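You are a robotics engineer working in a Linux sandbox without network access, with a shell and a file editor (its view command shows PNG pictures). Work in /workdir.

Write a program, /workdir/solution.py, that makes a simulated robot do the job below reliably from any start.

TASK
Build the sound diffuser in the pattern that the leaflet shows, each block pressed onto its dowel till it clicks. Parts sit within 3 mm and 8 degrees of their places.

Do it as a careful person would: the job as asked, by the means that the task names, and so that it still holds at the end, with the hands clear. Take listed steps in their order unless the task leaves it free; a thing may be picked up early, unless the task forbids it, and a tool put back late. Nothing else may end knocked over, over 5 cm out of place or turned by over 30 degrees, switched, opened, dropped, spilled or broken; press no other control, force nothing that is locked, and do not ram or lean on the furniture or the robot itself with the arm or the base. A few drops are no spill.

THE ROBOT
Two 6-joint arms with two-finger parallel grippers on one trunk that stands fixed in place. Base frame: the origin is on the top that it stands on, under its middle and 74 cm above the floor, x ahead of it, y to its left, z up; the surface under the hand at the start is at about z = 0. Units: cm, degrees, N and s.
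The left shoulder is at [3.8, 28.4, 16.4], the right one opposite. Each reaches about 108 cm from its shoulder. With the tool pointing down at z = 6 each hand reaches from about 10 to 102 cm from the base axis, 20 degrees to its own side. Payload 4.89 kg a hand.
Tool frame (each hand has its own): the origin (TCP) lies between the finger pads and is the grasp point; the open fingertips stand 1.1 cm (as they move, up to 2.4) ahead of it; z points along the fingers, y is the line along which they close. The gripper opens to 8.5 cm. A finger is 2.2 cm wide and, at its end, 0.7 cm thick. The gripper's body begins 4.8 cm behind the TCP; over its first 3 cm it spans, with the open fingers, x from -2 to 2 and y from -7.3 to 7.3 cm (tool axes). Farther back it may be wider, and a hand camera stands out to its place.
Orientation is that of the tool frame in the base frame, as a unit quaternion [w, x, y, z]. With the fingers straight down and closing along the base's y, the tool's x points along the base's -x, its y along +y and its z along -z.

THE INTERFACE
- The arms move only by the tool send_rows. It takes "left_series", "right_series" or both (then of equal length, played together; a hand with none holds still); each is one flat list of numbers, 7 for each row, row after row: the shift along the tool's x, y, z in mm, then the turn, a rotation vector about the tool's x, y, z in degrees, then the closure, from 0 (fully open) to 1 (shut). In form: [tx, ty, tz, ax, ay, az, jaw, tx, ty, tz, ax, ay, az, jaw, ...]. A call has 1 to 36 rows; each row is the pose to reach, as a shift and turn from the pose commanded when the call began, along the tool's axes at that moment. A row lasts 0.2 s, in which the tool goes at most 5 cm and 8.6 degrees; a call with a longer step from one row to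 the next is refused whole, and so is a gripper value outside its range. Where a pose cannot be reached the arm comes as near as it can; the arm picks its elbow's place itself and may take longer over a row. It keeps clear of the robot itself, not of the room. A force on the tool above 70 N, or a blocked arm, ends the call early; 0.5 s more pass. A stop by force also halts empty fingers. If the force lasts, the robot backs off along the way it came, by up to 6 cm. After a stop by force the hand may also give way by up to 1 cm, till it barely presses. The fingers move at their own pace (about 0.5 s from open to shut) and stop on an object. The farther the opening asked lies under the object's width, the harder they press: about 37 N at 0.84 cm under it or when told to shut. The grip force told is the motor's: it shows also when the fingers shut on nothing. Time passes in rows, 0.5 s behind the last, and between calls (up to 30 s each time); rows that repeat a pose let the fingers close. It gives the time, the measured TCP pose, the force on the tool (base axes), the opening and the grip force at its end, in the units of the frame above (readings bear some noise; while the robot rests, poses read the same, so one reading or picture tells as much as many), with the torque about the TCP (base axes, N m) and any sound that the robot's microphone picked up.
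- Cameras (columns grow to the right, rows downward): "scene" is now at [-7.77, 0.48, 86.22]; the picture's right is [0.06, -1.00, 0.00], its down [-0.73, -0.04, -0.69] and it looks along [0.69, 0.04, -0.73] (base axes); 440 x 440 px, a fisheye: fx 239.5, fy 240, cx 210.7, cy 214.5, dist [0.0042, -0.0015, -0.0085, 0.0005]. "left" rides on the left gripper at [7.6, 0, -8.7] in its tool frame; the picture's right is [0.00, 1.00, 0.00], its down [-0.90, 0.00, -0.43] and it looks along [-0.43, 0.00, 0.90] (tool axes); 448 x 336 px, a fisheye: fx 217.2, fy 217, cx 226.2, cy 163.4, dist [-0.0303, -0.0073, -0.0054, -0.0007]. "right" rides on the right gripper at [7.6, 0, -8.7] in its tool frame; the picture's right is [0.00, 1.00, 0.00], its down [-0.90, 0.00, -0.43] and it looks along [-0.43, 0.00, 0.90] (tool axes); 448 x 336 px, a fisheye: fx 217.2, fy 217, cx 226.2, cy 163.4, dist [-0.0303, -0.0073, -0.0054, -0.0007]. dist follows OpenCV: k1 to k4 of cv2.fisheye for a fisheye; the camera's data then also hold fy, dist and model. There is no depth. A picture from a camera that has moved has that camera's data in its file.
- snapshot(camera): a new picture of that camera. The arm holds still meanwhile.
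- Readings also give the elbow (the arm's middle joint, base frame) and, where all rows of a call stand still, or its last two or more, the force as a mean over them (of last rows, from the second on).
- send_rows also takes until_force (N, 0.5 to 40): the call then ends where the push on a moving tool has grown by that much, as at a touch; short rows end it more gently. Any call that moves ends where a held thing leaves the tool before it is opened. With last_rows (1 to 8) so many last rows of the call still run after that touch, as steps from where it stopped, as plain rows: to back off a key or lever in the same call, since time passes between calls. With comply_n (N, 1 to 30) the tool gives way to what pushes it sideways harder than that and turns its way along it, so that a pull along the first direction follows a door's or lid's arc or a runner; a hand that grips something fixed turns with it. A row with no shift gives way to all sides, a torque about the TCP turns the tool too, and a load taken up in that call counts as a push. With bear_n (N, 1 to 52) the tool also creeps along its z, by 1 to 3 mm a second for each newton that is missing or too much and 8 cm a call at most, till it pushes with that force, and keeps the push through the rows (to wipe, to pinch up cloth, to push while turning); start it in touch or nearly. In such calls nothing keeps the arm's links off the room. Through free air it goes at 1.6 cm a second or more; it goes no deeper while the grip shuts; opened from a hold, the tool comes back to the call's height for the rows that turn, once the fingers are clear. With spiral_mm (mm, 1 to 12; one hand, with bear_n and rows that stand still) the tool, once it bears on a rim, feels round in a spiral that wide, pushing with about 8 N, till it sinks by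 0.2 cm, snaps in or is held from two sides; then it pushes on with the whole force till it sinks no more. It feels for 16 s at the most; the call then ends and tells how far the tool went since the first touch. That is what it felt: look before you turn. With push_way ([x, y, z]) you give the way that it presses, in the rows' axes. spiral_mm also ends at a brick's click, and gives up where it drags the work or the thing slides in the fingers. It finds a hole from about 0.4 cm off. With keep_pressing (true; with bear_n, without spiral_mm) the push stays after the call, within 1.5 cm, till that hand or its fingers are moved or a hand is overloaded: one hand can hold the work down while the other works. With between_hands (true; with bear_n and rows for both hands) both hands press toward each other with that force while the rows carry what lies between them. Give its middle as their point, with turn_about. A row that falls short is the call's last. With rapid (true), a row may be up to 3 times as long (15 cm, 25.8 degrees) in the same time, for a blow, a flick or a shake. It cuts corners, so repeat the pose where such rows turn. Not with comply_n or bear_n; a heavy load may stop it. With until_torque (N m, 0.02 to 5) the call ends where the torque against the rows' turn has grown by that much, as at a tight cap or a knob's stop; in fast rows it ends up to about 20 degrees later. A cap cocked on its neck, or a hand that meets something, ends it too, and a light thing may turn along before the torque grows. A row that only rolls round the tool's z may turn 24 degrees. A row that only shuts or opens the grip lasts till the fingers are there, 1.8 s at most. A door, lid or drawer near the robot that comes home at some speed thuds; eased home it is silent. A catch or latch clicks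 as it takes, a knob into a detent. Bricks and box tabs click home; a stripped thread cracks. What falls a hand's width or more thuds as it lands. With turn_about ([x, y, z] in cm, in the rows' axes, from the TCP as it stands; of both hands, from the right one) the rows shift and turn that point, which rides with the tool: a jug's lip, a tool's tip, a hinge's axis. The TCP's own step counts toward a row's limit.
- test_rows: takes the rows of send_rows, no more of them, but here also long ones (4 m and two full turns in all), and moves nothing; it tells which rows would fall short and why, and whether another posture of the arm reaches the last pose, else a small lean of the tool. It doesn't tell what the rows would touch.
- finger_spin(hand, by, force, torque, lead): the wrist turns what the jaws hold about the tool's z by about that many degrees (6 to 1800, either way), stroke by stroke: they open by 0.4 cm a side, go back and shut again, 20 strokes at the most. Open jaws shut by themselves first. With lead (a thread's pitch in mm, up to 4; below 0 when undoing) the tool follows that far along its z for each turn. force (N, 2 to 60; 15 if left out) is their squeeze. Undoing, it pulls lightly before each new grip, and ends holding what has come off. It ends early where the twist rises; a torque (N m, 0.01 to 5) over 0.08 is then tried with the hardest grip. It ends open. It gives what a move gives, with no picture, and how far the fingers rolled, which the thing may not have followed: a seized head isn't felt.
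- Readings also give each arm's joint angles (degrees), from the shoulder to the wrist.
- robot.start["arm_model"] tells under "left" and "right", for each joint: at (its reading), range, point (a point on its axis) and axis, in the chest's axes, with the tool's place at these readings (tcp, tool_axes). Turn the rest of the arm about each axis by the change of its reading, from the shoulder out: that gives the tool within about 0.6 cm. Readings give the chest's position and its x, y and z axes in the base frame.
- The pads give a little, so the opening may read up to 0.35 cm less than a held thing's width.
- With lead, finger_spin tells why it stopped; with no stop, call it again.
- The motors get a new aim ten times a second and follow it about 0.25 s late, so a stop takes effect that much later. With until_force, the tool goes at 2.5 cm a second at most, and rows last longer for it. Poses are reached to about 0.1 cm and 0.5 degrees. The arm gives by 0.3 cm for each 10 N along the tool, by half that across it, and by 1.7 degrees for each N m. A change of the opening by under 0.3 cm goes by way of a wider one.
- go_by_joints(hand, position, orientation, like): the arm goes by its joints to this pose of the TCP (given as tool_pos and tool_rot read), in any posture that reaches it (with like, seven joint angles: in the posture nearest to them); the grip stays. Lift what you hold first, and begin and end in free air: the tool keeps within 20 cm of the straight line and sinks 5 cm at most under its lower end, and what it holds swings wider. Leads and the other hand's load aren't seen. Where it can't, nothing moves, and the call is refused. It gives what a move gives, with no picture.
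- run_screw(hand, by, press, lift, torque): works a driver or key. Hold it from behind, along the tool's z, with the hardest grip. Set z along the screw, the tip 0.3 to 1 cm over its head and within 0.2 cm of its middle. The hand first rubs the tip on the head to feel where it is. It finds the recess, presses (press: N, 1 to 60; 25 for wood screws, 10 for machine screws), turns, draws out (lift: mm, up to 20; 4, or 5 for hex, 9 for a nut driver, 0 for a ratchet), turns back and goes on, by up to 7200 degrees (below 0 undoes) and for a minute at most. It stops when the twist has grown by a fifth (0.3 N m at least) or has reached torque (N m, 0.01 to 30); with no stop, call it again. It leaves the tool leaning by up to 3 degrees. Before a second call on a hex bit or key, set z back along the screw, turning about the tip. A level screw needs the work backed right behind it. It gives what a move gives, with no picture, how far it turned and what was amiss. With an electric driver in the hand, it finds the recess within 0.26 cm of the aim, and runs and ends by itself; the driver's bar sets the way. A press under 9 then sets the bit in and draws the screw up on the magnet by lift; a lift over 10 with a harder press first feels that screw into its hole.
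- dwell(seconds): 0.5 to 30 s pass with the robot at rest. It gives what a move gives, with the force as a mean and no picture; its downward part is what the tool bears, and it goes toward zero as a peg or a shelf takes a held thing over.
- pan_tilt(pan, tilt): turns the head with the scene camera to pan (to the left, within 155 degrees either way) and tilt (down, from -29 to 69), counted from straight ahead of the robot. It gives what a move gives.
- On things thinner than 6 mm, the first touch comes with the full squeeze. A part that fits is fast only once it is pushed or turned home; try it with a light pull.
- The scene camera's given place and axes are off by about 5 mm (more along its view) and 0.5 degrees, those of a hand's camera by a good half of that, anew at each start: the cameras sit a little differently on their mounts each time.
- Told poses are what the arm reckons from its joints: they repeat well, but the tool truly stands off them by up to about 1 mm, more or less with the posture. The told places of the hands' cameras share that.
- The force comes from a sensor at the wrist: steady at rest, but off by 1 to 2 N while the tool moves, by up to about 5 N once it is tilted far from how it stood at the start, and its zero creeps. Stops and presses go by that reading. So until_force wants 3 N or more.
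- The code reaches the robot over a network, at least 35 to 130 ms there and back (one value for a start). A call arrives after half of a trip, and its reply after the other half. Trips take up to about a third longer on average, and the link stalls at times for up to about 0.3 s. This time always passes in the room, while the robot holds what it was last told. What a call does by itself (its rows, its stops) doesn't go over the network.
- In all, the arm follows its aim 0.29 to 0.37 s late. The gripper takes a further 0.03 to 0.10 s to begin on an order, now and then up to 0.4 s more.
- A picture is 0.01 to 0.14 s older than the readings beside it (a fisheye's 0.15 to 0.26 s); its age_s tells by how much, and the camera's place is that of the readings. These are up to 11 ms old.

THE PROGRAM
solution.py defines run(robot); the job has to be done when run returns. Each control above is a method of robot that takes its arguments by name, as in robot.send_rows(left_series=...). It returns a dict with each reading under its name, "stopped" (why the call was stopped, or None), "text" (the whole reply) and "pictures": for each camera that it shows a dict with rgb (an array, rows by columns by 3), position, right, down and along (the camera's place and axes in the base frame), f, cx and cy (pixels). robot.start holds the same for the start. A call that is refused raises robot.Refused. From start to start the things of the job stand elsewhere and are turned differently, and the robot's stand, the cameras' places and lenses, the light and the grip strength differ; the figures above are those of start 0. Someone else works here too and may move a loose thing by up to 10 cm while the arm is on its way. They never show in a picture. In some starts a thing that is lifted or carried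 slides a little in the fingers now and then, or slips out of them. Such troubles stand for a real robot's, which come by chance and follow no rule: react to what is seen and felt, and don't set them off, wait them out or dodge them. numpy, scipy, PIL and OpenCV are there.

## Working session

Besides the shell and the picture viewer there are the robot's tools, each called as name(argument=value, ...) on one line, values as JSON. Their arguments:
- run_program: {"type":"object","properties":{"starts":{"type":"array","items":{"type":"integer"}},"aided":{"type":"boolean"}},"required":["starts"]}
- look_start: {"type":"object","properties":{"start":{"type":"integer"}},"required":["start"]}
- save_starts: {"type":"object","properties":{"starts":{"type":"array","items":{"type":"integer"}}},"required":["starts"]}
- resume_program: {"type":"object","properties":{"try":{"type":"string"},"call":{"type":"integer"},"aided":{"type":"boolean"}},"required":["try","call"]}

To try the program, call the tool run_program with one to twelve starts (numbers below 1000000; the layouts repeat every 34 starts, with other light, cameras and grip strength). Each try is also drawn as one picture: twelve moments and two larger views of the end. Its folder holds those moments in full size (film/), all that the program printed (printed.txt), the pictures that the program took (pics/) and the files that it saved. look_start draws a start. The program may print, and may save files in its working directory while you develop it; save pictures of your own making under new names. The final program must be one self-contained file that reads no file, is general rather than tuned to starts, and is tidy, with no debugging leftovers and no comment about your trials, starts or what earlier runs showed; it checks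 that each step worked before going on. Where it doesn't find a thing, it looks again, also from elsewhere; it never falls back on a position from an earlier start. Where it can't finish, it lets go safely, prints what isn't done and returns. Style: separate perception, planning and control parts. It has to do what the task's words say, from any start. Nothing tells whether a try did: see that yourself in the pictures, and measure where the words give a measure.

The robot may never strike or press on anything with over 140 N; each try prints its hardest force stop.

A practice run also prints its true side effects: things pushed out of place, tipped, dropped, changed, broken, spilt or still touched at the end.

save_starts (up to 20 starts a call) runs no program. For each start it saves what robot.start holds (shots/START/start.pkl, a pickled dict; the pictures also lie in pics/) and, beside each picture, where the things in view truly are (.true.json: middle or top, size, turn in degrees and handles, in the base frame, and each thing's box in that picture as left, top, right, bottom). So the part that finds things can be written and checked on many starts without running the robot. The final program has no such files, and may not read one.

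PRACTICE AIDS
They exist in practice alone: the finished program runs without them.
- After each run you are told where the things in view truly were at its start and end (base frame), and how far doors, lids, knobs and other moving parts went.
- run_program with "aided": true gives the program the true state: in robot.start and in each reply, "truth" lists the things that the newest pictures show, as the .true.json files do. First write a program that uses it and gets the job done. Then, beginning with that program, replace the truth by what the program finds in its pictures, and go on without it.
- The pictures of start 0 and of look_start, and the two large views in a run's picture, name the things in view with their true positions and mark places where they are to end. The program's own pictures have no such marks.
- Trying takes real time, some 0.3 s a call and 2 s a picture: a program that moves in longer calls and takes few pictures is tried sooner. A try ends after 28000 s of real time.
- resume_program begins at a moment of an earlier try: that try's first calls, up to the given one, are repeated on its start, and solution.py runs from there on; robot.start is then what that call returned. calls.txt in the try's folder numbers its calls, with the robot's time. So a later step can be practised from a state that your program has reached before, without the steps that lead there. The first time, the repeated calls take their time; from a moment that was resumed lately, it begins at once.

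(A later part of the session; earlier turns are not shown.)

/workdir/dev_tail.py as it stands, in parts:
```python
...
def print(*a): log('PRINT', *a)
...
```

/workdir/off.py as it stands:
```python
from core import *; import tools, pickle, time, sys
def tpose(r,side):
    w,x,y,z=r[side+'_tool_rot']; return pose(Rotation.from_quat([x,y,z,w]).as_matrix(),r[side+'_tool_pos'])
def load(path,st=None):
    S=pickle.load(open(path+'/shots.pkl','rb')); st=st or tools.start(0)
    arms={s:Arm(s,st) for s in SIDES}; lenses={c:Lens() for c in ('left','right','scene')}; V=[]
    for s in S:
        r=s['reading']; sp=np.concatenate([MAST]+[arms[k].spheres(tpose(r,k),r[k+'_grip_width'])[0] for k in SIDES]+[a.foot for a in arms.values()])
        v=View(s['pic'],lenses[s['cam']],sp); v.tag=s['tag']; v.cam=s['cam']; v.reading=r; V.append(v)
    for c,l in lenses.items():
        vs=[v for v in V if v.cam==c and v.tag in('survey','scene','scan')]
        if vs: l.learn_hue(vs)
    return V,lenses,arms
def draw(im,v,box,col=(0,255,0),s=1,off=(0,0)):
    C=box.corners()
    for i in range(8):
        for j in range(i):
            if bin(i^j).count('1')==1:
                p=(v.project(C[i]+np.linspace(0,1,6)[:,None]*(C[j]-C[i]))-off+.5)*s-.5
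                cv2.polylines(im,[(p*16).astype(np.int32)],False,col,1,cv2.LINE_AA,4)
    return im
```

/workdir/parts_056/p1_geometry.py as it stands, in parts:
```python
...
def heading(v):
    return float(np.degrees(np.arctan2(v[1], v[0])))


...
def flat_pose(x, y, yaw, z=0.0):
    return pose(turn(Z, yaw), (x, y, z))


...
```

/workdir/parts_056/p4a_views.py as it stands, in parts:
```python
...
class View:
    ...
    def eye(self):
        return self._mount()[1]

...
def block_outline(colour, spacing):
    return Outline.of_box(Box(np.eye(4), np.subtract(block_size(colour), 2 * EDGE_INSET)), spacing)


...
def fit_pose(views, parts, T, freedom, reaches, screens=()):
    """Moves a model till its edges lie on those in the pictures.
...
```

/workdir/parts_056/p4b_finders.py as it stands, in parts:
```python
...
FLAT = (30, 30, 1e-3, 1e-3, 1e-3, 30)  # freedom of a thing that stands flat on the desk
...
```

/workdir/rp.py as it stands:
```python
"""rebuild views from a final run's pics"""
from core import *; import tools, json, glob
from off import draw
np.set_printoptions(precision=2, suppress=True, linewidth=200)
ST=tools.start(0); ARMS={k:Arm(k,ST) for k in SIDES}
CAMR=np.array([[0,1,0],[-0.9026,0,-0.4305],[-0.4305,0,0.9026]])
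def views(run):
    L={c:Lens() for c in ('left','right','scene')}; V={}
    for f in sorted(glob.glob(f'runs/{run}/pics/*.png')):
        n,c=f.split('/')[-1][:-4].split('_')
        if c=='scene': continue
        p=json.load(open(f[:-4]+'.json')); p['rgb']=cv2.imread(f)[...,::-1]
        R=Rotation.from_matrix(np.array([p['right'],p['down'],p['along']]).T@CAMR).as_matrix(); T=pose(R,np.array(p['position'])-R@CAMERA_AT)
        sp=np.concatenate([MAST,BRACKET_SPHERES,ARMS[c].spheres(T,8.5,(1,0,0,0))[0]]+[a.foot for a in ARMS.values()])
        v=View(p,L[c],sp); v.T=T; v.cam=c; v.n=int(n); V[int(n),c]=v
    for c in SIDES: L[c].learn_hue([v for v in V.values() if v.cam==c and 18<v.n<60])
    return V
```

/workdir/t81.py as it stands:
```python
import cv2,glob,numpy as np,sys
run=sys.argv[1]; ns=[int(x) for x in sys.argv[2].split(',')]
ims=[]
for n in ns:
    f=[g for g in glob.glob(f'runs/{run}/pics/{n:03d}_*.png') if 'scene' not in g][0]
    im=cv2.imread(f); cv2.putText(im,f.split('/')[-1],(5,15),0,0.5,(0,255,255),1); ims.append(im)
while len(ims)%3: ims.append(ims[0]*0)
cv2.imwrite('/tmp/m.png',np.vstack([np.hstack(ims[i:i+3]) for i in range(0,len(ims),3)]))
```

View /tmp/m.png

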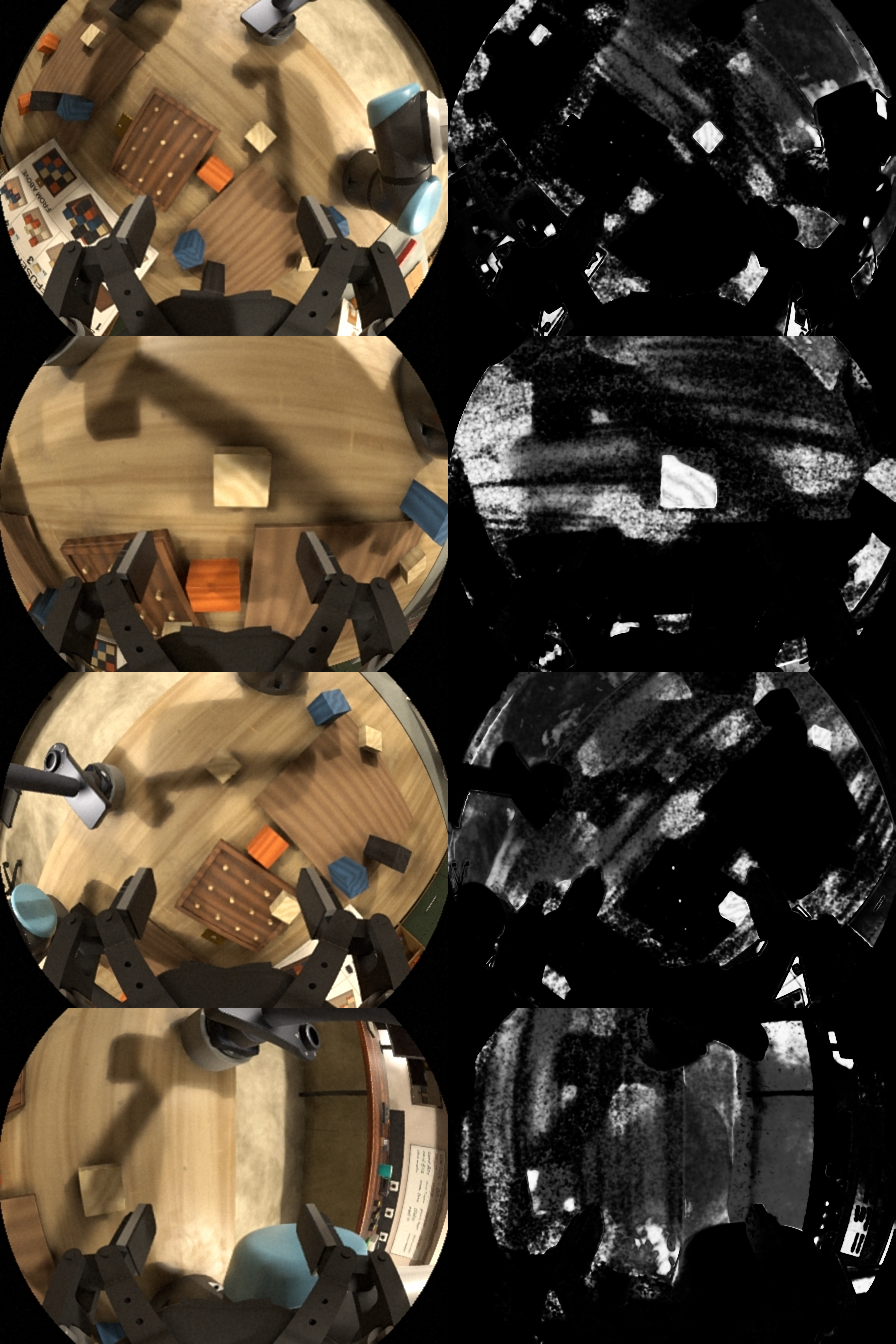

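```bash
cd /workdir && cat > t83.py <<'EOF'
from rp import *
import sys
V=views(sys.argv[1]); a,b=int(sys.argv[2]),int(sys.argv[3])
for (n,c),v in V.items():
    if a<=n<=b: print(n,c[0],v.eye.round(0).astype(int).tolist(),end=' | ')
EOF
python t83.py 057_start667 518 610; echo; echo; python t83.py 057_start671 80 300
```

```text
518 r [44, -9, 46] | 520 r [22, -9, 46] | 522 r [25, 0, 27] | 524 r [-9, -7, 28] | 526 r [8, -7, 22] | 530 l [13, 26, 33] | 534 r [25, -42, 32] | 537 r [24, -53, 30] | 540 r [36, -42, 23] | 544 l [25, 40, 33] | 546 l [74, 52, 34] | 548 l [78, 58, 29] | 550 l [90, 47, 23] | 554 r [74, -57, 34] | 556 r [8, -27, 34] | 558 r [20, -6, 27] | 562 r [32, -18, 21] | 564 r [74, -26, 34] | 567 l [16, 58, 32] | 569 l [74, 22, 35] | 571 l [44, 31, 34] | 573 l [40, 16, 30] | 575 l [28, 5, 24] | 577 l [42, 12, 33] | 580 l [42, 28, 26] | 582 l [42, -8, 20] | 585 l [38, 8, 39] | 588 l [38, 31, 31] | 592 l [26, 8, 37] | 595 r [7, 19, 19] | 602 r [8, 18, 23] | 605 r [33, 6, 19] | 

82 r [23, -8, 21] | 86 r [26, -36, 19] | 92 l [19, -23, 17] | 97 r [27, -36, 19] | 102 l [19, -24, 17] | 116 r [19, -36, 39] | 119 r [19, -13, 30] | 124 r [28, -44, 37] | 128 l [20, 14, 20] | 135 l [20, 14, 24] | 137 l [35, 8, 17] | 147 l [53, 24, 21] | 154 l [51, 24, 25] | 156 l [29, 4, 20] | 169 l [19, -38, 20] | 180 r [19, -36, 39] | 184 r [19, -13, 30] | 188 r [28, -45, 37] | 194 l [19, -23, 17] | 198 r [26, -36, 19] | 203 l [19, -23, 16] | 215 r [19, -36, 39] | 218 r [19, -13, 30] | 223 r [28, -44, 37] | 227 l [19, -38, 21] | 231 r [26, -36, 19] | 234 l [19, -38, 21] | 238 r [26, -36, 19] | 241 l [20, -38, 20] | 252 r [19, -36, 39] | 255 r [19, -13, 30] | 260 r [28, -45, 37] | 262 r [26, -36, 19] | 268 r [22, -36, 25] | 270 r [40, -41, 18] | 279 r [31, -40, 20] | 285 r [31, -40, 24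] | 291 r [40, -20, 39] | 294 r [24, -4, 30] | 296 r [63, -20, 31] | 298 r [42, 5, 32] | 
```

```bash
cd /workdir && python t81.py 057_start671 86,92,97,102,116,169,203,241,262,268,270,279; sed -n '102,116p;169,180p' runs/057_start671/calls.txt | tr '\n' ';'
```

```text
102 207.5 s snapshot;103 209.5 s send_rows;104 210.7 s send_rows;105 214.8 s send_rows;106 216.7 s send_rows;107 218.8 s send_rows;108 219.0 s snapshot;109 223.0 s send_rows;110 223.1 s snapshot;111 224.7 s send_rows;112 227.4 s send_rows;113 231.1 s send_rows;114 232.3 s send_rows;115 233.4 s send_rows;116 235.6 s send_rows;169 357.3 s send_rows;170 358.7 s send_rows;171 359.9 s send_rows;172 363.2 s send_rows;173 364.4 s send_rows;174 366.1 s send_rows;175 367.8 s send_rows;176 373.8 s send_rows;177 375.2 s send_rows;178 378.4 s send_rows;179 378.4 s snapshot;180 382.1 s send_rows;
```

View /tmp/m.png

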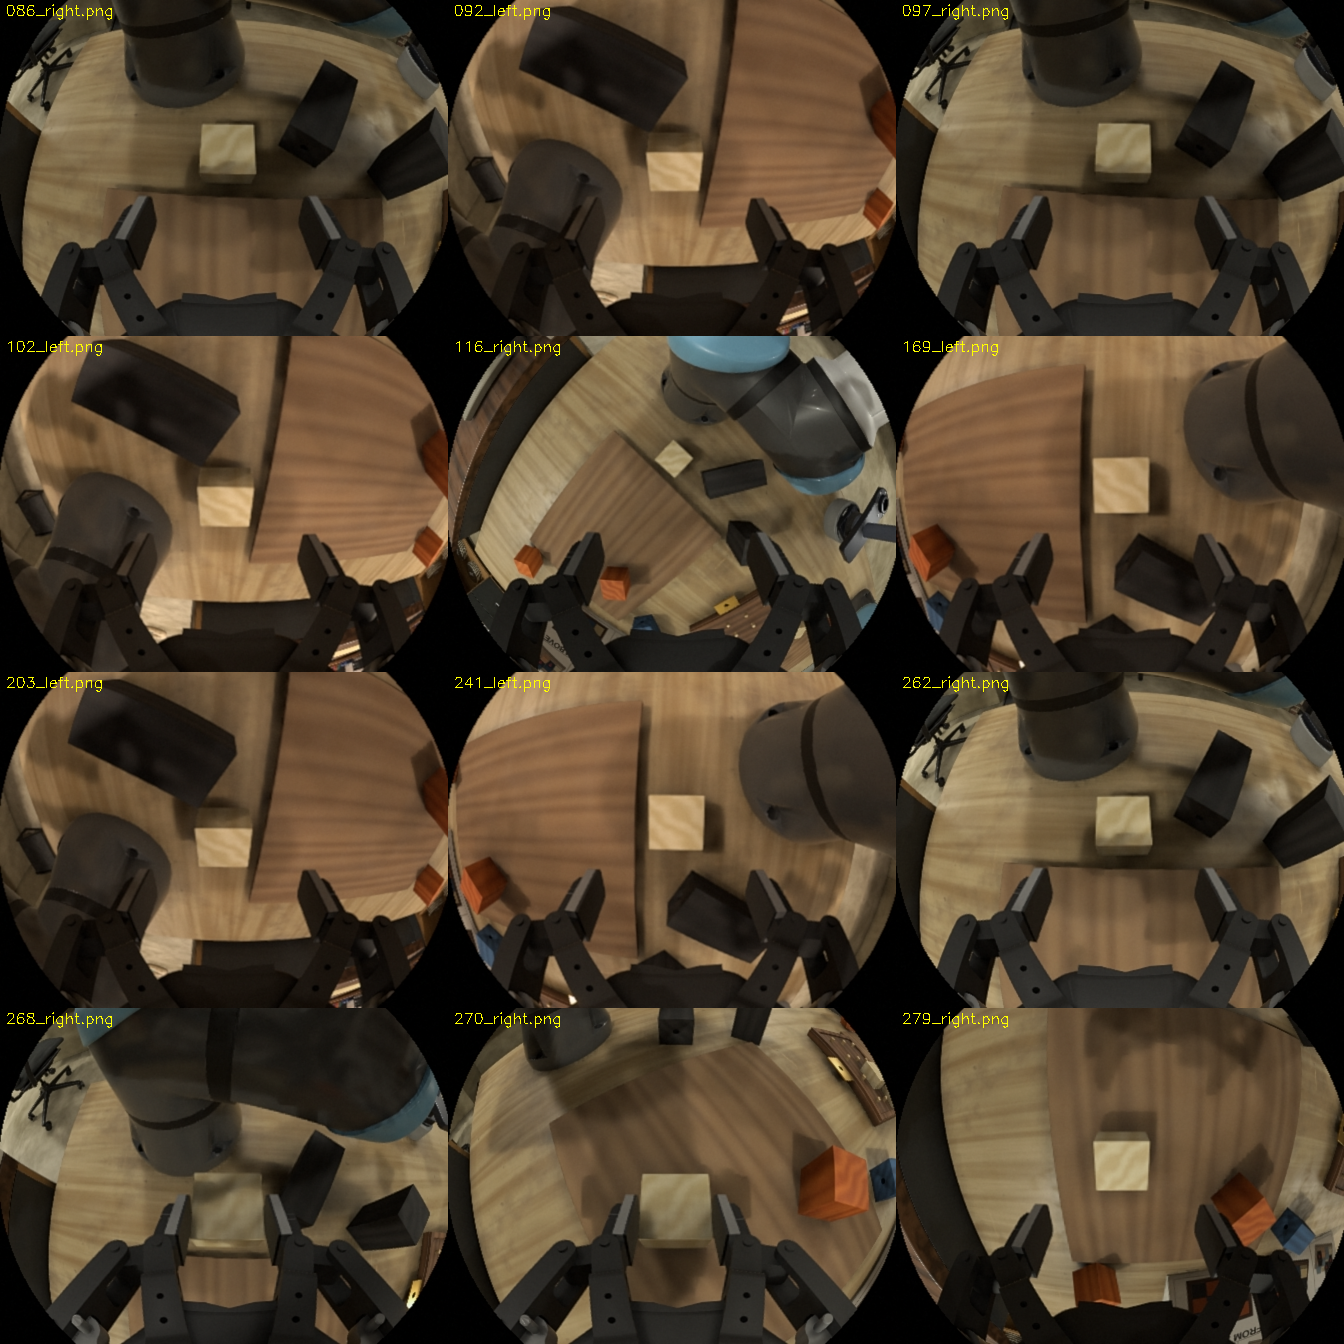

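```bash
cd /workdir && cat parts/p5_planning.py
```

```text
# ======================================================================================
# Planning
# ======================================================================================
TRAVEL_HEIGHT = 15.0  # fingers and loads travel above the tallest block
TRAVEL_MARGIN = 2.0
GRASP_MARGIN = 0.25
SELF_MARGIN = 0.6  # the robot keeps about this far from itself
ARM_GAP = 1.5  # between one arm and the way of the other
MOST_TILT = 62.0  # of the tool from straight down
RELEASE_OPENING = 5.6
MOST_MOVES = 3  # of a block that is only set aside
MOST_DRAGS = 6
RESTING = (np.eye(3), turn(Y, 90), turn(Y, -90), turn(Y, 180))  # standing, lying either way, on its head
PARKED = ((-5, 60, 55, 90, 0), (-10, 35, 25, 90, 0))  # joints 2 to 6
RAISED = (10, 30, 40, 90, 0)  # the wrist is high up, and well off the axis of the first joint
UPRIGHT = (-10, 25, 15, 90, 0)  # slim enough to turn past the mast
DETOURS = ((0, 85, 85, 90), (-30, 90, 60, 90))  # joints 2 to 5: clear of the arm's own foot, and clear of the mast
NO_SPHERES = np.zeros((0, 4))


def other(side):
    return next(name for name in SIDES if name != side)


def tilt(R):
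    """Degrees by which the fingers lean from straight down."""
    return angle_between(R[:3, 2], -Z)


def backed(T, by):
    return shifted(T, -by * T[:3, 2])


def lowest_tip(R):
    """The lowest point of the shut fingertips in the tool frame, when the tool is turned by R."""
    return np.array([*(-np.sign(np.round(R[2, :2], 1)) * (1.1, 0.6)), tip_lead(0)])


def top_of(block):
    """The middle of the face that points up most."""
    upright = np.abs(block.T[2, :3]).argmax()
    return block.centre + block.half[upright] * np.sign(block.T[2, upright]) * block.T[:3, upright]


def squared(grasp):
    """A grasp once the shut fingers have set the block square between them, with its y along the way they close."""
    grasp = flat_pose(0, 0, 90 - 90 * round(heading(grasp[:3, 1]) / 90)) @ grasp
    return pose(turn_onto(grasp[:3, 1], Y) @ grasp[:3, :3], grasp[:3, 3] * (1, 0, 1))


def load_spheres(colour, grasp, radius=0.0):
    """Spheres along the edges of a held block, in the tool frame."""
    points = apply(inverse(grasp), block_outline(colour, 1.5).points)
    return np.column_stack([points, np.full(len(points), radius)])


@functools.lru_cache(maxsize=None)
def grasps(colour):
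    """(cost, tool pose in the block's axes) for each way to hold a block, with the fingers closing along its y."""
    block, found = Box(np.eye(4), block_size(colour)), []
    for pitch in (0, 180, *(sign * a for a in (15, 32, 45, 58, 75, 90, 105, 122, 135, 148, 165) for sign in (1, -1))):
        R = turn(Y, pitch) @ DOWN
        side, _, end = np.sign(np.round(-R[:, 2], 3))
        endwise = abs(R[2, 2]) > 0.9
        holds = ((0, 1.8, 0), (0.3, 0.95, 0)) if endwise else ((0, 2.3, 0), (0.2, 1.5, 0), (0.2, 2.3, 0.7), (0.4, 1.5, 0.7))
        for cost, inset, aside in holds + (((0.5, 0.85, 0), (0.6, 0.85, 0.7)) if colour == "cream" else ()):
            pinch = np.array([side * aside, 0, end * max(block.half[2] - inset, 0)])
            grasp = backed(pose(R, pinch), tip_lead(WIDTH) - 1.0)
            palm = moved_spheres(grasp, gripper_spheres(WIDTH)[1])
            if (block.distance(palm[:, :3]) - palm[:, 3]).min() > 0.15 and not any(np.allclose(grasp, g) for _, g in found):
                found.append((cost, grasp))
    return found


def clears_floor(block, R, grasp):
    """Whether the gripper's body and camera stay above the desk when the block rests on it turned by R."""
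    spheres = moved_spheres(pose(R, np.abs(R[2]) @ block.half * Z) @ grasp, gripper_spheres(WIDTH)[1])
    return (spheres[:, 2] - spheres[:, 3]).min() > 0.2 + GRASP_MARGIN


def onward_grasp(colour, R):
    """A plain grasp for taking a block on towards its dowel, when it rests turned by R."""
    options = [flat_pose(0, 0, spin) @ grasp for _, grasp in grasps(colour) for spin in (0, 180)]
    return min((grasp for grasp in options if tilt(R @ grasp[:3, :3]) < 46), key=lambda grasp: tilt(grasp) - R[2] @ grasp[:3, 0])


@dataclass
class Move:
    """A route to a pose in free air, from where the hand looks and then goes on to its goal."""
    side: str
    legs: list
    goal: np.ndarray = None
    opening: float = None
    block: Block = None
    lift: list = None  # poses that take the block up
    cell: tuple = None
    slide: np.ndarray = None  # by how much the block is dragged, where it can't be grasped

    @property
    def ready(self):
        return self.legs[-1][-1]


class Planner:
    def __init__(self, arms, hands, world):
        self.arms, self.hands, self.world = arms, hands, world
        self.failures = []  # (side, tool pose) that didn't work out
        self.hold_yaw = True  # till it is known what stands near the shoulders
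        self.wanted = NO_SPHERES  # the room for which blocks are being moved aside
        self.drags = 0  # since a block last clicked home

    # ---- collisions

    def joints(self, side):
        return self.arms[side].inverse(self.hands[side].T)[0][0]

    def body_spheres(self, side):
        hand = self.hands[side]
        return np.concatenate([self.arms[side].spheres(hand.T, hand.opening)[0], moved_spheres(hand.T, self.load(side))])

    def fixtures(self, bulk=0.0):
        return np.concatenate([grown(MAST, bulk / 2)] + [grown(arm.foot, bulk) for arm in self.arms.values()])

    def load(self, side):
        hand = self.hands[side]
        return load_spheres(hand.block.colour, hand.grasp) if hand.block else NO_SPHERES

    def free_yaws(self, side):
        """The span through which the first joint turns without sweeping a block away with the shoulder housing."""
        yaws = np.arange(-170.0, 171)
        now = self.joints(side)[0]
        if self.hold_yaw:
            return now - 1, now + 1
        ball, room = self.arms[side].shoulder_ball(yaws), np.full(len(yaws), 9.0)
        for box in self.world.loose + self.world.placed_boxes():
            room = np.minimum(room, box.distance(ball) - SHOULDER_RADIUS)
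        blocked = yaws[(room < min(0.4, np.interp(now, yaws, room) - 0.05)) & (np.abs(yaws - now) > 0.5)]
        return blocked[blocked < now].max(initial=yaws[0]), blocked[blocked > now].min(initial=yaws[-1])

    def clearance(self, side, poses, opening, load=NO_SPHERES, margin=0.0, but=None, beside=NO_SPHERES):
        """For each tool pose, the room that is left beyond the margin; below 0 it collides or is out of reach."""
        poses = np.reshape(poses, (-1, 4, 4))
        arm = self.arms[side]
        q, spare = arm.inverse(poses)
        low, high = self.free_yaws(side)
        result = np.full(len(poses), -9.0)
        reached = (spare > 1.5) & (q[:, 0] > low) & (q[:, 0] < high)
        if not reached.any():
            return result
        housing, upper, fore, wrist = arm.links(q[reached])
        pads, rest = gripper_spheres(round(opening, 1))
        hand = moved_spheres(poses[reached], grown(np.concatenate([pads, grown(rest, 0.2), load]), margin))
        links = grown(np.concatenate([upper[:, 1:], fore, wrist], 1), 0.3)
        moving = np.concatenate([hand, links], 1)
        room = np.minimum((hand[..., 2] - hand[..., 3]).min(1), 3.0)
        index, spheres = np.repeat(np.arange(len(moving)), moving.shape[1]), moving.reshape(-1, 4)
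        for box in [block for block in self.world.loose if block is not but] + self.world.standing_boxes():
            reach = np.abs(box.T[:3, :3]) @ box.half + 3
            near = np.flatnonzero(spheres[:, 2] - spheres[:, 3] < box.centre[2] + reach[2])
            near = near[(np.abs(spheres[near, :2] - box.centre[:2]) < reach[:2] + spheres[near, 3:]).all(1)]
            np.minimum.at(room, index[near], box.distance(spheres[near, :3]) - spheres[near, 3])
        bare = moved_spheres(poses[reached], np.concatenate([pads, rest]))
        ends = np.concatenate([bare, wrist, moved_spheres(poses[reached], load)], 1)
        outer = np.concatenate([ends, fore], 1)
        gaps = [sphere_gap(outer, self.fixtures(FOOT_BULK)), sphere_gap(ends, np.concatenate([housing, upper[:, :7]], 1)),
                sphere_gap(bare, fore) + 0.5, sphere_gap(upper, MAST) + 3.5]
        if len(beside):
            gaps.append(sphere_gap(np.concatenate([outer, upper, housing], 1), beside))
        result[reached] = np.minimum(room, np.min(gaps, axis=0) - SELF_MARGIN)
        return result

    def effort(self, side, poses):
        """Cost of taking a hand to each pose: far joint travel, joints near their limits, reaching across or back, past failures."""
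        poses = np.reshape(poses, (-1, 4, 4))
        q, spare = self.arms[side].inverse(poses)
        cost = (np.abs(q - self.joints(side)).max(1) / 250 + 0.04 * np.maximum(20 - spare, 0)
                + 0.03 * np.maximum(-SIDES[side] * poses[:, 1, 3], 0) + 0.1 * np.maximum(q[:, 0] - 75, 0))
        return cost + 0.8 * self.failed(poses, [side])

    def failed(self, poses, sides=SIDES):
        """How often a pose like each of these didn't work out."""
        count = np.zeros(len(poses))
        for side, T in self.failures:
            alike = (poses[:, :3, :3] * T[:3, :3]).sum((1, 2)) > 2.75
            count += alike & (np.linalg.norm(poses[:, :3, 3] - T[:3, 3], axis=1) < 3) & (side in sides)
        return count

    # ---- routes

    def swing(self, side, A, B):
        """Poses on the way from A to B by the joints, with an even climb."""
        arm = self.arms[side]
        start, end = arm.inverse([A, B])[0]
        share = np.linspace(0, 1, 2 + int(max(np.abs(end - start).max() / 6, np.abs(end - start)[:3].max() / 2)))[1:]
        poses = arm.forward(start + share[:, None] * (end - start))
        poses[:, 2, 3] = A[2, 3] + share * (B[2, 3] - A[2, 3])
        poses[-1] = B
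        return poses

    def ways_out(self, side, T):
        """Ways in which a hand may rise: straight up, back along the fingers, away from its shoulder or towards it."""
        away = unit((T[:3, 3] - self.arms[side].base) * (1, 1, 0))
        return [way for way in unit([Z, Z - T[:3, 2], -T[:3, 2], Z + 0.4 * away, Z + away, Z - away]) if way[2] > 0.3]

    def route(self, side, goal, beside=NO_SPHERES):
        """Legs that take a hand up, across and down to a pose; None if there are none."""
        hand, arm, load = self.hands[side], self.arms[side], self.load(side)
        carried = np.concatenate([*gripper_spheres(round(hand.opening, 1)), load])

        def room(poses):
            return self.clearance(side, poses, hand.opening, load, TRAVEL_MARGIN, beside=beside).min()

        def raised(poses, height):
            poses = np.array(poses)
            spheres = moved_spheres(poses, carried)
            poses[..., 2, 3] += np.maximum(height - (spheres[..., 2] - spheres[..., 3]).min(-1), 0)
            return poses

        def above(T, height, least):
            tops = [shifted(T, (raised(T, height) - T)[2, 3] * way / way[2]) for way in self.ways_out(side, T)]
            return next((top for top in tops if room(straight(T, top)) >= least), None)

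        present = room(hand.T)
        distance, angle = gap(hand.T, goal)
        if distance < 5 and angle < 20 and room(straight(hand.T, goal)) >= min(0.0, present - 0.05):
            return [straight(hand.T, goal)]
        ways = [(height, detour) for detour in (None, *DETOURS) for height in (TRAVEL_HEIGHT, 22, 30, 36)]
        for give, (height, detour) in itertools.product((0.05, 0.5) if present < 0.5 else (0.05,), ways):
            tightest = min(0.0, present - give)
            stops = [above(hand.T, height, tightest), above(goal, height, 0.0)]
            if any(stop is None for stop in stops):
                continue
            if detour:
                stops[1:1] = arm.forward(np.array([(yaw, *detour, roll) for yaw, *_, roll in arm.inverse(stops)[0]]))
            legs = [list(raised(self.swing(side, A, B), height)) for A, B in zip(stops, stops[1:])]
            rooms = self.clearance(side, np.concatenate(legs), hand.opening, load, TRAVEL_MARGIN, beside=beside)
            if rooms[2:].min(initial=rooms[-1]) >= 0 and rooms.min() >= tightest:
                return [straight(hand.T, stops[0]), *legs, straight(stops[-1], goal)]
        return None

    def free_pose(self, side, poses, opening, load=NO_SPHERES):
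        """The first of the poses that has the room needed for travel."""
        room = self.clearance(side, poses, opening, load, TRAVEL_MARGIN)
        return poses[int(np.argmax(room > 0.05))] if room.max() > 0.05 else None

    def unfolding(self, side, q):
        """Joint angles that take an arm which is stretched out or bent another way up, round and to its rest."""
        planned, spare = self.arms[side].inverse(self.hands[side].T)
        if np.abs(planned[0] - q).max() < 10 and spare[0] > 15 and q[0] < 60:
            return []
        stops = [q]
        if q[4] < 20:  # the wrist has to flip over
            stops += [(q[0], *RAISED[:2], *q[3:]), (q[0], *RAISED)]
        if q[0] >= 60:  # the shoulder housing passes behind the foot on the way round
            stops += [(q[0], *UPRIGHT), (25, *UPRIGHT)]
        stops = np.array([*stops, (stops[-1][0], *PARKED[0])])
        return [step for a, b in zip(stops, stops[1:]) for step in np.linspace(a, b, 1 + int(np.ceil(np.abs(b - a).max() / 40)))[1:]]

    def is_parked(self, side):
        yaw, *rest = self.joints(side)
        return yaw < 20 and any(np.abs(np.subtract(rest, shape)).max() < 3 for shape in PARKED)

    def parking(self, side, needed=NO_SPHERES, alone=False):
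        """A route to a raised rest that keeps off the spheres which the other arm needs; or as if there were no other arm."""
        arm = self.arms[side]
        yaws = [self.joints(side)[0], *np.arange(-75.0, 91, 15)]
        options = sorted((abs(yaw + 15) / 50 + k, (yaw, *shape)) for yaw in yaws for k, shape in enumerate(PARKED))
        poses = arm.forward(np.array([q for _, q in options]))
        for T in poses[self.clearance(side, poses, self.hands[side].opening, margin=TRAVEL_MARGIN) > 0]:
            if not len(needed) or sphere_gap(arm.spheres(T, FULL_OPENING)[0], needed) > ARM_GAP + 1:
                legs = self.route(side, T, beside=NO_SPHERES if alone else self.body_spheres(other(side)))
                if legs:
                    return legs
        return None

    def swept(self, move):
        """Spheres that the arm and its load fill in a move."""
        arm = self.arms[move.side]
        poses = np.concatenate(move.legs + ([] if move.goal is None else [straight(move.ready, move.goal)]))
        poses = np.concatenate([poses[::3], [move.ready], poses[-1:]])
        parts = [arm.spheres(poses, FULL_OPENING), moved_spheres(poses, self.load(move.side))]
        if move.lift:
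            lifted, load = np.array(move.lift[::-5]), load_spheres(move.block.colour, inverse(move.block.T) @ move.goal)
            parts += [arm.spheres(lifted, FULL_OPENING), moved_spheres(lifted, load)]
        return np.concatenate([part.reshape(-1, 4) for part in parts])
< truncated lines 286-361 >
...                return move
        return None

    def later_cost(self, side, block, grasp, purpose):
        """What a grasp costs when the block is put down again; None if it doesn't serve the purpose."""
        if purpose == "seat":
            return tilt(grasp) / 10 if self.seatings(side, block.colour, grasp) else None
        for R in RESTING:
            gain = block.turns_left() - Block(block.colour, pose(R)).turns_left()
            if gain >= (purpose == "turn") and tilt(R @ grasp[:3, :3]) <= MOST_TILT and clears_floor(block, R, grasp):
                return (tilt(R @ grasp[:3, :3]) / 60) ** 2 - gain
        return None

    def lift(self, side, tool, block):
        """Poses that lift a block clear of its neighbours."""
        load = load_spheres(block.colour, inverse(block.T) @ tool, -0.6)
        lifts = [[shifted(tool, by * way) for by in np.arange(1.0, 12)] for way in self.ways_out(side, tool)]
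        lifts = [poses for poses in lifts if self.clearance(side, poses, WIDTH, load, but=block).min() > 0]
        return max(lifts, default=None,
                   key=lambda poses: min(0, self.clearance(side, poses[-1], WIDTH, load, TRAVEL_MARGIN + 0.6, but=block)[0]))

    def slides(self, block):
        """Ways in which a block can slide without meeting a step, the shortest first; one on a board's edge may go either way."""
        world = self.world
        outline = apply(block.T, block_outline(block.colour, 1.5).points)
        things = world.screens(block) + world.frame_boxes() + world.leaflet_boxes() + world.keep_out()
        feet = self.fixtures()
        raised = block.centre[2] > np.linalg.norm(top_of(block) - block.centre) + 0.3
        for slide in (length * way for length in (8, 12, 16) for way in compass(16)):
            path = outline + np.linspace(0, 1, 9)[:, None, None] * slide
            over = world.board_edge(path) < 0.3
            room = np.min([box.distance(path).min(1) for box in things]
                          + [(np.linalg.norm(path[..., None, :] - feet[:, :3], axis=-1) - feet[:, 3]).min((1, 2))], axis=0)
            onto_board = raised and over[0].any() and over[-1].all() and (over >= over[0]).all()
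            onto_desk = not over[0].all() and not over[-1].any() and (over <= over[0]).all()
            if ((onto_board or onto_desk) and room.min() > min(0.5, room[0] - 0.1)
                    and world.on_desk(path[-1], 1).all() and 8 < (block.centre + slide)[0] < 64):
                yield slide

    def is_free_after(self, block, slide, more_drags):
        """Whether a block can be grasped after a slide, or else be dragged on to where it can."""
        here, block.T = block.T, shifted(block.T, slide)
        block.T = self.world.laid_flat(block)
        move, block.T = self.pick(block, "shift") or (more_drags and self.drag(block, more_drags - 1)), here
        return bool(move)

    def drag(self, block, more_drags=0):
        """A move to slide a low block, under the shut fingertips, towards where it can be grasped."""
        top = top_of(block)
        if top[2] > 7 or self.drags >= MOST_DRAGS:
            return None
        turns = [turn(axis, lean) @ turn(Z, roll) @ DOWN for lean in (0, 15, 30, 42, 54) for axis in compass(12 if lean else 1)
                 for roll in range(0, 360, 45)]
        for slide in itertools.islice(self.slides(block), 12 if more_drags else None):
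            touch = top - 0.9 * unit(slide) + 0.6 * Z  # behind the middle, or the block would tip over
            tools = np.array([pose(R, touch - R @ lowest_tip(R)) for R in turns])
            trials = [(cost + (tilt(T) / 45) ** 2 + max(0, 1.5 - room), side, T) for side in SIDES for cost, T, room in zip(
                self.effort(side, tools), tools, self.clearance(side, tools, 0, but=block)) if room > GRASP_MARGIN]
            if not trials or not all(self.is_free_after(block, share * slide, more_drags) for share in ((1,) if more_drags else (1, 0.7))):
                continue
            for _, side, T in sorted(trials, key=lambda trial: trial[0])[:30]:
                end = shifted(T, slide)
                ready = self.free_pose(side, [backed(T, by) for by in (7, 10, 13, 17)], FULL_OPENING)
                path = [*straight(T if ready is None else ready, T), *straight(T, end), *straight(end, backed(end, 7))]
                legs = ready is not None and self.clearance(side, path, 0, but=block).min() > GRASP_MARGIN and self.route(side, ready)
                if legs:
                    return Move(side, legs, T, 0, block, slide=slide)
        return None

    def hindrances(self, blocks):
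        """Loose blocks that may keep the arms from these, the likeliest first."""
        def nearness(block):
            to_base = min(np.hypot(*(block.centre - arm.base)[:2]) for arm in self.arms.values())
            tall = block.corners()[:, 2].max() > 7
            return min(*(np.linalg.norm(block.centre - target.centre) for target in blocks if target is not block),
                       self.world.frame_boxes()[0].distance(block.centre) + 2, to_base - 10 if tall else 99)

        return sorted((block for block in self.world.loose if blocks and nearness(block) < 16), key=nearness)

    def advance(self, block, tight=False):
        """A move that brings a block of the due colour nearer to its dowel, if only to a roomier spot."""
        return (self.pick(block, "turn" if block.turns_left() else "seat", tight)
                or (block.moves < 2 and (tight or not block.turns_left()) and self.pick(block, "shift", tight)))

    def frees(self, blocks, due):
        """A move that could take a due block if these blocks were gone."""
        loose, self.world.loose = self.world.loose, [block for block in self.world.loose if block not in blocks]
        freed = next(filter(None, (self.advance(block, tight=True) for block in due if block not in blocks)), None)
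        self.world.loose = loose
        return freed

    def picks(self):
        """Tries at a next move, the best first: off the frame, the colour that is due, then what is in its way."""
        world, self.wanted = self.world, NO_SPHERES
        due = sorted((block for block in world.loose if block.colour == world.due()), key=Block.turns_left)
        for block in world.loose:
            outline = apply(block.T, block_outline(block.colour, 1.1).points)
            if world.frame_boxes()[0].distance(outline * (1, 1, 0)).min() < 0.3:
                yield (block in due and self.advance(block)) or self.pick(block, "shift") or self.pick(block, "shift", True)
        yield from (self.advance(block) for block in due)
        hindrances = [block for block in self.hindrances(due) if block.moves < MOST_MOVES]
        yield from (self.advance(block, tight=True) for block in due)
        for count in (1, 2, 3, len(hindrances)):
            for group in itertools.combinations(hindrances[:len(hindrances) if count > 3 else 8 - count], count):
                freed = self.frees(group, due)
                if freed:
                    spheres = self.swept(freed)
                    self.wanted = spheres[spheres[:, 2] - spheres[:, 3] < TRAVEL_HEIGHT - 2]
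                    yield from (self.pick(block, "shift", tight) for tight in (False, True) for block in group)
        out_of_grasp = [block for block in due if not self.pick(block, "shift", True)]
        yield from (self.pick_askew(block) for block in out_of_grasp)
        yield from (self.drag(block) for block in out_of_grasp)
        yield from (self.pick(block, "shift", True) for block in due + hindrances if block.moves < (MOST_MOVES if block in due else 1))
        yield from (self.drag(block, 1) for block in out_of_grasp)

    def next_pick(self):
        return next(filter(None, self.picks()), None)

    # ---- putting down

    def seatings(self, side, colour, grasp):
        """(cost, cell, tool pose) for each way to press a block home that is held so."""
        if tilt(grasp) > 20:
            return []
        world = self.world
        cells = [cell for cell in world.free_cells(colour) for _ in range(4)]
        tools = np.array([world.frame @ seat(cell, colour) @ flat_pose(0, 0, 90 * k) @ grasp for k, cell in enumerate(cells)])
        if not cells:
            return []
        room = np.min([self.clearance(side, [shifted(T, by * Z) for T in tools], opening)
                       for opening, by in ((WIDTH, 0), (RELEASE_OPENING, 0), (RELEASE_OPENING, 3), (WIDTH, 7))], axis=0)
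        eyes = tools[:, :2, :3] @ CAMERA_AT + tools[:, :2, 3]
        to_base = np.min([np.linalg.norm(tools[:, :2, 3] - arm.base[:2], axis=1) for arm in self.arms.values()], axis=0)
        costs = (self.effort(side, tools) + 0.06 * np.linalg.norm(eyes - world.frame[:2, 3], axis=1)
                 + np.maximum(1.0 - room, 0) + 0.5 * np.maximum(27 - to_base, 0))
        return sorted((trial for trial, r in zip(zip(costs, cells, tools), room) if r > 0.2), key=lambda trial: trial[0])

    def seating(self, side):
        """A move to over a free dowel for the held block."""
        hand, world = self.hands[side], self.world
        colour = hand.block.colour
        tallest = max([DOWEL_TOP - PLATE_TOP] + [HEIGHTS[placed] for placed in world.placed.values()])
        for _, cell, T in self.seatings(side, colour, hand.grasp)[:6]:
            column = apply(T, self.load(side)[:, :3])[None] + np.arange(0, 12, 2.0)[:, None, None] * Z
            if any(block.distance(column).min() < 0.3 for block in world.loose) or BRACKET.distance(column).min() < -0.1:
                continue
            ready = self.free_pose(side, [shifted(T, (tallest + by) * Z) for by in (2.5, 5.5, 9, 13)], WIDTH, self.load(side))
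            legs = ready is not None and self.route(side, ready)
            if legs:
                return Move(side, legs, T, cell=cell)
        return None

    def descent(self, move):
        """Tool poses from over a cell to just over its dowel, each as far from the neighbours as can be."""
        world = self.world
        across = np.linspace(-1, 1, 7)
        footprint = apply(world.frame, grid(across, across, [0]) * WIDTH / 2 + (*PITCH * cell_offset(move.cell), 0))
        shifts = 0.3 * grid(across, across, [0]) @ world.frame[:3, :3].T
        neighbours = [(round(box.corners()[:, 2].max(), 1), box.distance(shifts[:, None] + footprint + box.centre[2] * Z).min(1))
                      for box in world.placed_boxes() + [BRACKET]]
        stops = []
        for level in sorted({top for top, gaps in neighbours if gaps.min() < 0.7}, reverse=True):
            least = np.min([gaps for top, gaps in neighbours if top >= level], axis=0)
            best = shifts[(least - 0.1 * np.linalg.norm(shifts, axis=1)).argmax()]
            stops += [best + (level + 0.8) * Z, best + (level - 0.5) * Z]
        return [shifted(move.goal, stop - PLATE_TOP * Z) for stop in (*stops, (DOWEL_TOP + 0.4) * Z)]

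    def pressing(self, box):
        """A move to press with the shut fingertips on a block that sits on its dowel."""
        tools = np.array([box.T @ flat_pose(0, 0, roll, box.half[2] + tip_lead(0) + 0.7) @ pose(DOWN) for roll in range(0, 360, 45)])
        trials = [(cost - room, side, T) for side in SIDES
                  for cost, T, room in zip(self.effort(side, tools), tools, self.clearance(side, tools, 0)) if room > 0]
        for _, side, T in sorted(trials, key=lambda trial: trial[0]):
            ready = self.free_pose(side, [backed(T, by) for by in (7, 10, 13, 17)], FULL_OPENING)
            legs = ready is not None and self.clearance(side, straight(ready, T), 0).min() > 0 and self.route(side, ready)
            if legs:
                return Move(side, legs, T)
        return None

    def free_spots(self, colour, near, radius):
        """(cost, point) of flat places with room for a block and the hand, out of the way of the blocks that are due."""
        world = self.world
        spots = grid(np.arange(16, 59, 2.5), np.arange(world.desk[0] + 10, world.desk[1] - 11, 2.5), [0])
        edge = world.board_edge(spots)
        spots[edge < 0, 2] = BOARD_SIZE[2]
        boxes = world.loose + world.frame_boxes() + world.leaflet_boxes()
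        room = np.min([box.distance(spots + 3 * Z) for box in boxes], axis=0) - radius
        to_base = np.min([np.linalg.norm(spots[:, :2] - arm.base[:2], axis=1) for arm in self.arms.values()], axis=0)
        costs = (0.4 * np.maximum(7 - room, 0) + 0.3 * np.maximum(11 - world.frame_boxes()[0].distance(spots), 0)
                 + 0.3 * np.maximum(32 - to_base, 0) + 0.025 * np.linalg.norm(spots[:, :2] - near[:2], axis=1))
        for block in world.loose:
            if block.colour == world.due() != colour:
                costs += 0.25 * np.maximum(20 - block.distance(spots), 0)
        if len(self.wanted):
            apart = np.linalg.norm(spots[:, None, :2] - self.wanted[:, :2], axis=-1) - self.wanted[:, 3]
            costs += 3 * (apart.min(1) < radius + 1)
        usable = (np.abs(edge) > radius + 0.8) & (room > 1.5) & (to_base > 26)
        chosen = []
        for cost, spot in sorted(zip(costs[usable], spots[usable]), key=lambda pair: pair[0]):
            if len(chosen) < 20 and all(np.linalg.norm(spot - taken) > 4.5 for _, taken in chosen):
                chosen.append((cost, spot))
        return chosen

    def set_down(self, side):
        """A move to over a free spot, where the held block comes to rest as near to upright as the grasp lets it."""
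        hand = self.hands[side]
        for R in (*RESTING, DOWN @ hand.grasp[:3, :3].T):
            if tilt(R @ hand.grasp[:3, :3]) > MOST_TILT + 10:
                continue
            extent = np.abs(R) @ hand.block.half
            rise = max(extent[2], tip_lead(WIDTH) + 0.35 - R[2] @ hand.grasp[:3, 3])
            options = [(cost, pose(turn(Z, yaw) @ R, spot + rise * Z) @ hand.grasp)
                       for cost, spot in self.free_spots(hand.block.colour, hand.T[:3, 3], np.hypot(*extent[:2]))
                       for yaw in range(0, 360, 30)]
            if not options:
                continue
            costs, tools = (np.array(column) for column in zip(*options))
            room = np.min([self.clearance(side, [backed(T, by) for T in tools], opening)
                           for opening, by in ((WIDTH, 0), (7.0, 0), (7.0, 4), (7.0, 9))], axis=0)
            onward = self.clearance(side, tools @ inverse(hand.grasp) @ onward_grasp(hand.block.colour, R), 7.4)
            costs += self.effort(side, tools) + np.maximum(1.5 - room, 0) + 3 * np.clip(1.2 - onward, 0, 1)
            for i in [i for i in np.argsort(costs) if room[i] > GRASP_MARGIN][:12]:
                ready = self.free_pose(side, [shifted(tools[i], by * Z) for by in (3, 6, 10, 14)], WIDTH, self.load(side))
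                legs = ready is not None and self.route(side, ready)
                if legs:
                    return Move(side, legs, tools[i])
        return None
```

```bash
cd /workdir && cat parts/p3_world.py; cat t68.py | head -40
```

```text
# ======================================================================================
# The things of the job
# ======================================================================================
WIDTH = 4.5
HEIGHTS = {"cream": 3.0, "orange": 5.5, "blue": 8.0, "black": 10.5}  # in the order of the leaflet's steps
COLOURS = list(HEIGHTS)
EDGE_INSET = 0.018  # a block's edges show this far inside its nominal size
EACH = 3  # blocks of each colour
CELLS = [(row, column) for row in range(3) for column in range(4)]  # row 0 lies at the hanger
PITCH, PLATE_TOP, RIM_TOP = 4.7, 2.0, 2.3
DOWEL_RADIUS, DOWEL_EDGE, DOWEL_TOP = 0.39, 2.95, 3.2  # a chamfer lies between its edge and its top
FRAME_SIZE = (21.2, 16.5, RIM_TOP)
HANGER = Box(pose(p=(0, 9.8, 1.0)), (4.8, 3.1, 2.0))  # in the frame's own axes
BOARD_SIZE = (31.0, 28.0, 1.1)
SHEET_SIZE, SHEET_SLOPE = (42.0, 31.2), 58.0
CHART_AT, CHART_PITCH = (13.0, 5.9), 2.5  # the view from above, on the sheet
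PRINTS = ((-15.2, 19.0, 4.6, 3.4), (-2.3, 6.8, 6.5, 5.3), (*CHART_AT, 5.7, 4.4))  # middle and half size of its darkest pictures
DESK_WIDTH = 121.0


def block_size(colour):
    return WIDTH, WIDTH, HEIGHTS[colour]


def cell_offset(cell):
    """Place of a cell from the middle of the grid, in pitches."""
    return np.array([cell[1] - 1.5, 1.0 - cell[0]])


def seat(cell, colour):
    """Pose of a block that sits home on its dowel, in the frame's own axes."""
    return pose(p=(*PITCH * cell_offset(cell), PLATE_TOP + HEIGHTS[colour] / 2))


class Block(Box):
    """A loose block. Once `ends_known`, its hole lies at its own -z end."""

    def __init__(self, colour, T, support=1.0, views=()):
        super().__init__(T, block_size(colour))
        self.colour, self.support, self.views = colour, support, list(views)
        self.ends_known = self.ends_sought = self.examined = False
        self.unproven = False  # doubtful, and out of reach of a closer look: kept clear of, but not counted
        self.moves = 0  # how often the robot has set it down

    def turn_ends(self):
        self.T = self.T @ pose(turn(X, 180))

    def turns_left(self):
        """Quarter turns that bring the hole down: 0 standing, 1 lying, 2 on its head."""
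        return int(np.round(angle_between(self.T[:3, 2], Z) / 90))


class World:
    def __init__(self):
        self.frame = None  # pose of the middle of the dowel grid; +y points to the hanger
        self.sheet = None  # pose of the middle of the leaflet's lower edge; z is the sheet's normal
        self.desk = None  # y of the desk's right and left edges
        self.boards, self.loose = [], []
        self.pattern, self.placed = {}, {}  # cell: colour

    def due(self):
        """The colour of the leaflet's step that is next; None when all are done."""
        return next((colour for colour in COLOURS if list(self.placed.values()).count(colour) < EACH), None)

    def free_cells(self, colour):
        return [cell for cell in CELLS if self.pattern[cell] == colour and cell not in self.placed]

    def on_desk(self, points, inset):
        right, left = self.desk or (-99, 99)
        return (points[..., 1] > right + inset) & (points[..., 1] < left + 2 - inset)

    def board_edge(self, points):
        """Level distance from the nearest board's edge; below 0 over a board."""
        far = np.full(np.shape(points)[:-1], 99.0)
        return np.min([far] + [Box(board.T, (*BOARD_SIZE[:2], 99)).distance(points) for board in self.boards], axis=0)

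    def laid_flat(self, block):
        """The nearest pose in which a block rests level on the desk or a board."""
        R = block.T[:3, :3]
        upright = np.abs(R[2]).argmax()
        floor = BOARD_SIZE[2] if self.board_edge(block.centre) < 0.5 else 0.0
        return pose(turn_onto(R[:, upright] * np.sign(R[2, upright]), Z) @ R, (*block.centre[:2], floor + block.half[upright]))

    def placed_boxes(self, frame=None):
        frame = self.frame if frame is None else frame
        return [Box(frame @ seat(cell, colour), block_size(colour)) for cell, colour in self.placed.items()]

    def frame_boxes(self):
        """The plate, its hanger and the free dowels."""
        if self.frame is None:
            return []
        dowels = [Box(self.frame @ pose(p=(*PITCH * cell_offset(cell), DOWEL_TOP / 2)), (2 * DOWEL_RADIUS, 2 * DOWEL_RADIUS, DOWEL_TOP))
                  for cell in CELLS if cell not in self.placed]
        return [Box(self.frame @ pose(p=(0, 0, RIM_TOP / 2)), FRAME_SIZE), Box(self.frame @ HANGER.T, 2 * HANGER.half), *dowels]

    def leaflet_boxes(self):
        """The leaning sheet, and the stand behind it."""
        if self.sheet is None:
            return []
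        width, length = SHEET_SIZE
        upright = self.sheet @ pose(turn(X, -SHEET_SLOPE))
        return [Box(self.sheet @ pose(p=(0, length / 2, -0.5)), (width, length, 1.0)),
                Box(upright @ pose(p=(0, 12.5, 4)), (width, 15, 8)), Box(upright @ pose(p=(0, 16.5, 9)), (width, 8, 18))]

    def keep_out(self):
        """The neighbouring benches with what stands on them, and wherever the leaflet may be till it is found."""
        right, left = self.desk or (-50, 46)
        zones = [((-20, -150, 0), (100, right, 12.5)), ((-20, -150, 0), (100, right - 5, 31)), ((2, -150, 0), (23, right - 1, 29.5)),
                 ((-20, left + 4, 0), (100, 150, 7)), ((-20, left + 8, 0), (100, 150, 28))]
        if self.sheet is None:
            zones.append(((44, -45, 0), (100, 45, 27)))
        return [Box.between(*zone) for zone in zones]

    def standing_boxes(self):
        """All but the loose blocks."""
        return self.frame_boxes() + self.placed_boxes() + self.leaflet_boxes() + self.boards + self.keep_out() + [BRACKET]

    def screens(self, but=None):
        """What may hide something from a camera."""
        return [block for block in self.loose if block is not but] + self.placed_boxes() + self.leaflet_boxes()[:1] + [BRACKET]


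import os; os.environ['OMP_NUM_THREADS']='1'; os.environ['OPENBLAS_NUM_THREADS']='1'
from rp import *
import pickle, multiprocessing as mp
def sweep(name, count=16):
    k = sorted(glob.glob(f'runs/{name}/pics/*_scene.png'))
    if len(k) < 2: return []
    k = int(k[1].split('/')[-1][:3]); L={c:Lens() for c in SIDES}; out=[]
    for f in sorted(glob.glob(f'runs/{name}/pics/*.png')):
        n,c=f.split('/')[-1][:-4].split('_')
        if c=='scene' or int(n)<=k: continue
        p=json.load(open(f[:-4]+'.json')); p['rgb']=cv2.imread(f)[...,::-1]
        R=Rotation.from_matrix(np.array([p['right'],p['down'],p['along']]).T@CAMR).as_matrix(); T=pose(R,np.array(p['position'])-R@CAMERA_AT)
        sp=np.concatenate([MAST,BRACKET_SPHERES,ARMS[c].spheres(T,8.5,(1,0,0,0))[0]]+[a.foot for a in ARMS.values()])
        v=View(p,L[c],sp); v.T=T; v.cam=c; v.n=int(n); out.append(v)
        if len(out)==count: break
    return out
spots = grid(np.arange(8, 70, 1.5), np.arange(-50, 50, 1.5), [0])
def job(name):
    vs = sweep(name); out=[]
    for c in SIDES:
        g=[v for v in vs if v.cam==c]
        if len(g)<5: continue
        out.append((name,c,np.concatenate([view.sample(view.smooth, spots)[view.sees(spots)] for view in g]).astype(np.float16)))
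    return out
if __name__=='__main__':
    names=[d.split('/')[1] for d in sorted(glob.glob('runs/02[1-9]*')+glob.glob('runs/0[34]*'))]
    with mp.Pool(2) as P: res=sum(P.map(job,names),[])
    pickle.dump(res,open('t68.pkl','wb'))
    print(len(res))
```

```bash
cd /workdir && cat > t84.py <<'EOF'
from rp import *
V=views('057_start667')
for k in [(107,'left'),(109,'left'),(113,'left'),(119,'left'),(128,'left'),(138,'left'),(157,'right'),(159,'right'),(243,'left'),(458,'left'),(575,'left'),(595,'right')]:
    v=V[k]
    fits=[fit_pose([v],[(block_outline('cream',0.7),'cream')],flat_pose(x,y,yaw,1.5),FLAT,(0.8,0.6,0.4,0.3,0.25),[]) for x in np.arange(14,21,1.) for y in np.arange(13,20,1.) for yaw in (0,20,-20)]
    f=max(fits,key=lambda f:f.support*min(1,f.count/16))
    print(k,f.T[:3,3],round(heading(f.T[:3,0]),1),round(f.support,2),f.count)
EOF
python t84.py
```

```text
(107, 'left') [17.36 16.78  1.5 ] -0.3 0.98 38
(109, 'left') [13.3  14.38  1.5 ] -4.5 0.62 18
(113, 'left') [15.19 18.63  1.5 ] -2.3 0.87 48
(119, 'left') [15.3  18.76  1.5 ] -0.5 0.9 28
(128, 'left') [14.95 18.88  1.5 ] 0.3 0.89 28
(138, 'left') [15.25 18.47  1.5 ] -1.2 0.82 22
(157, 'right') [14.93 18.21  1.5 ] -0.1 0.73 28
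(159, 'right') [14.86 18.42  1.5 ] -0.2 0.87 48
(243, 'left') [15.2 18.5  1.5] -0.2 0.63 22
(458, 'left') [15.12 18.65  1.5 ] -0.1 0.84 29
(575, 'left') [15.1  18.91  1.5 ] 0.2 0.9 33
(595, 'right') [15.06 18.57  1.5 ] -0.5 0.74 38
```

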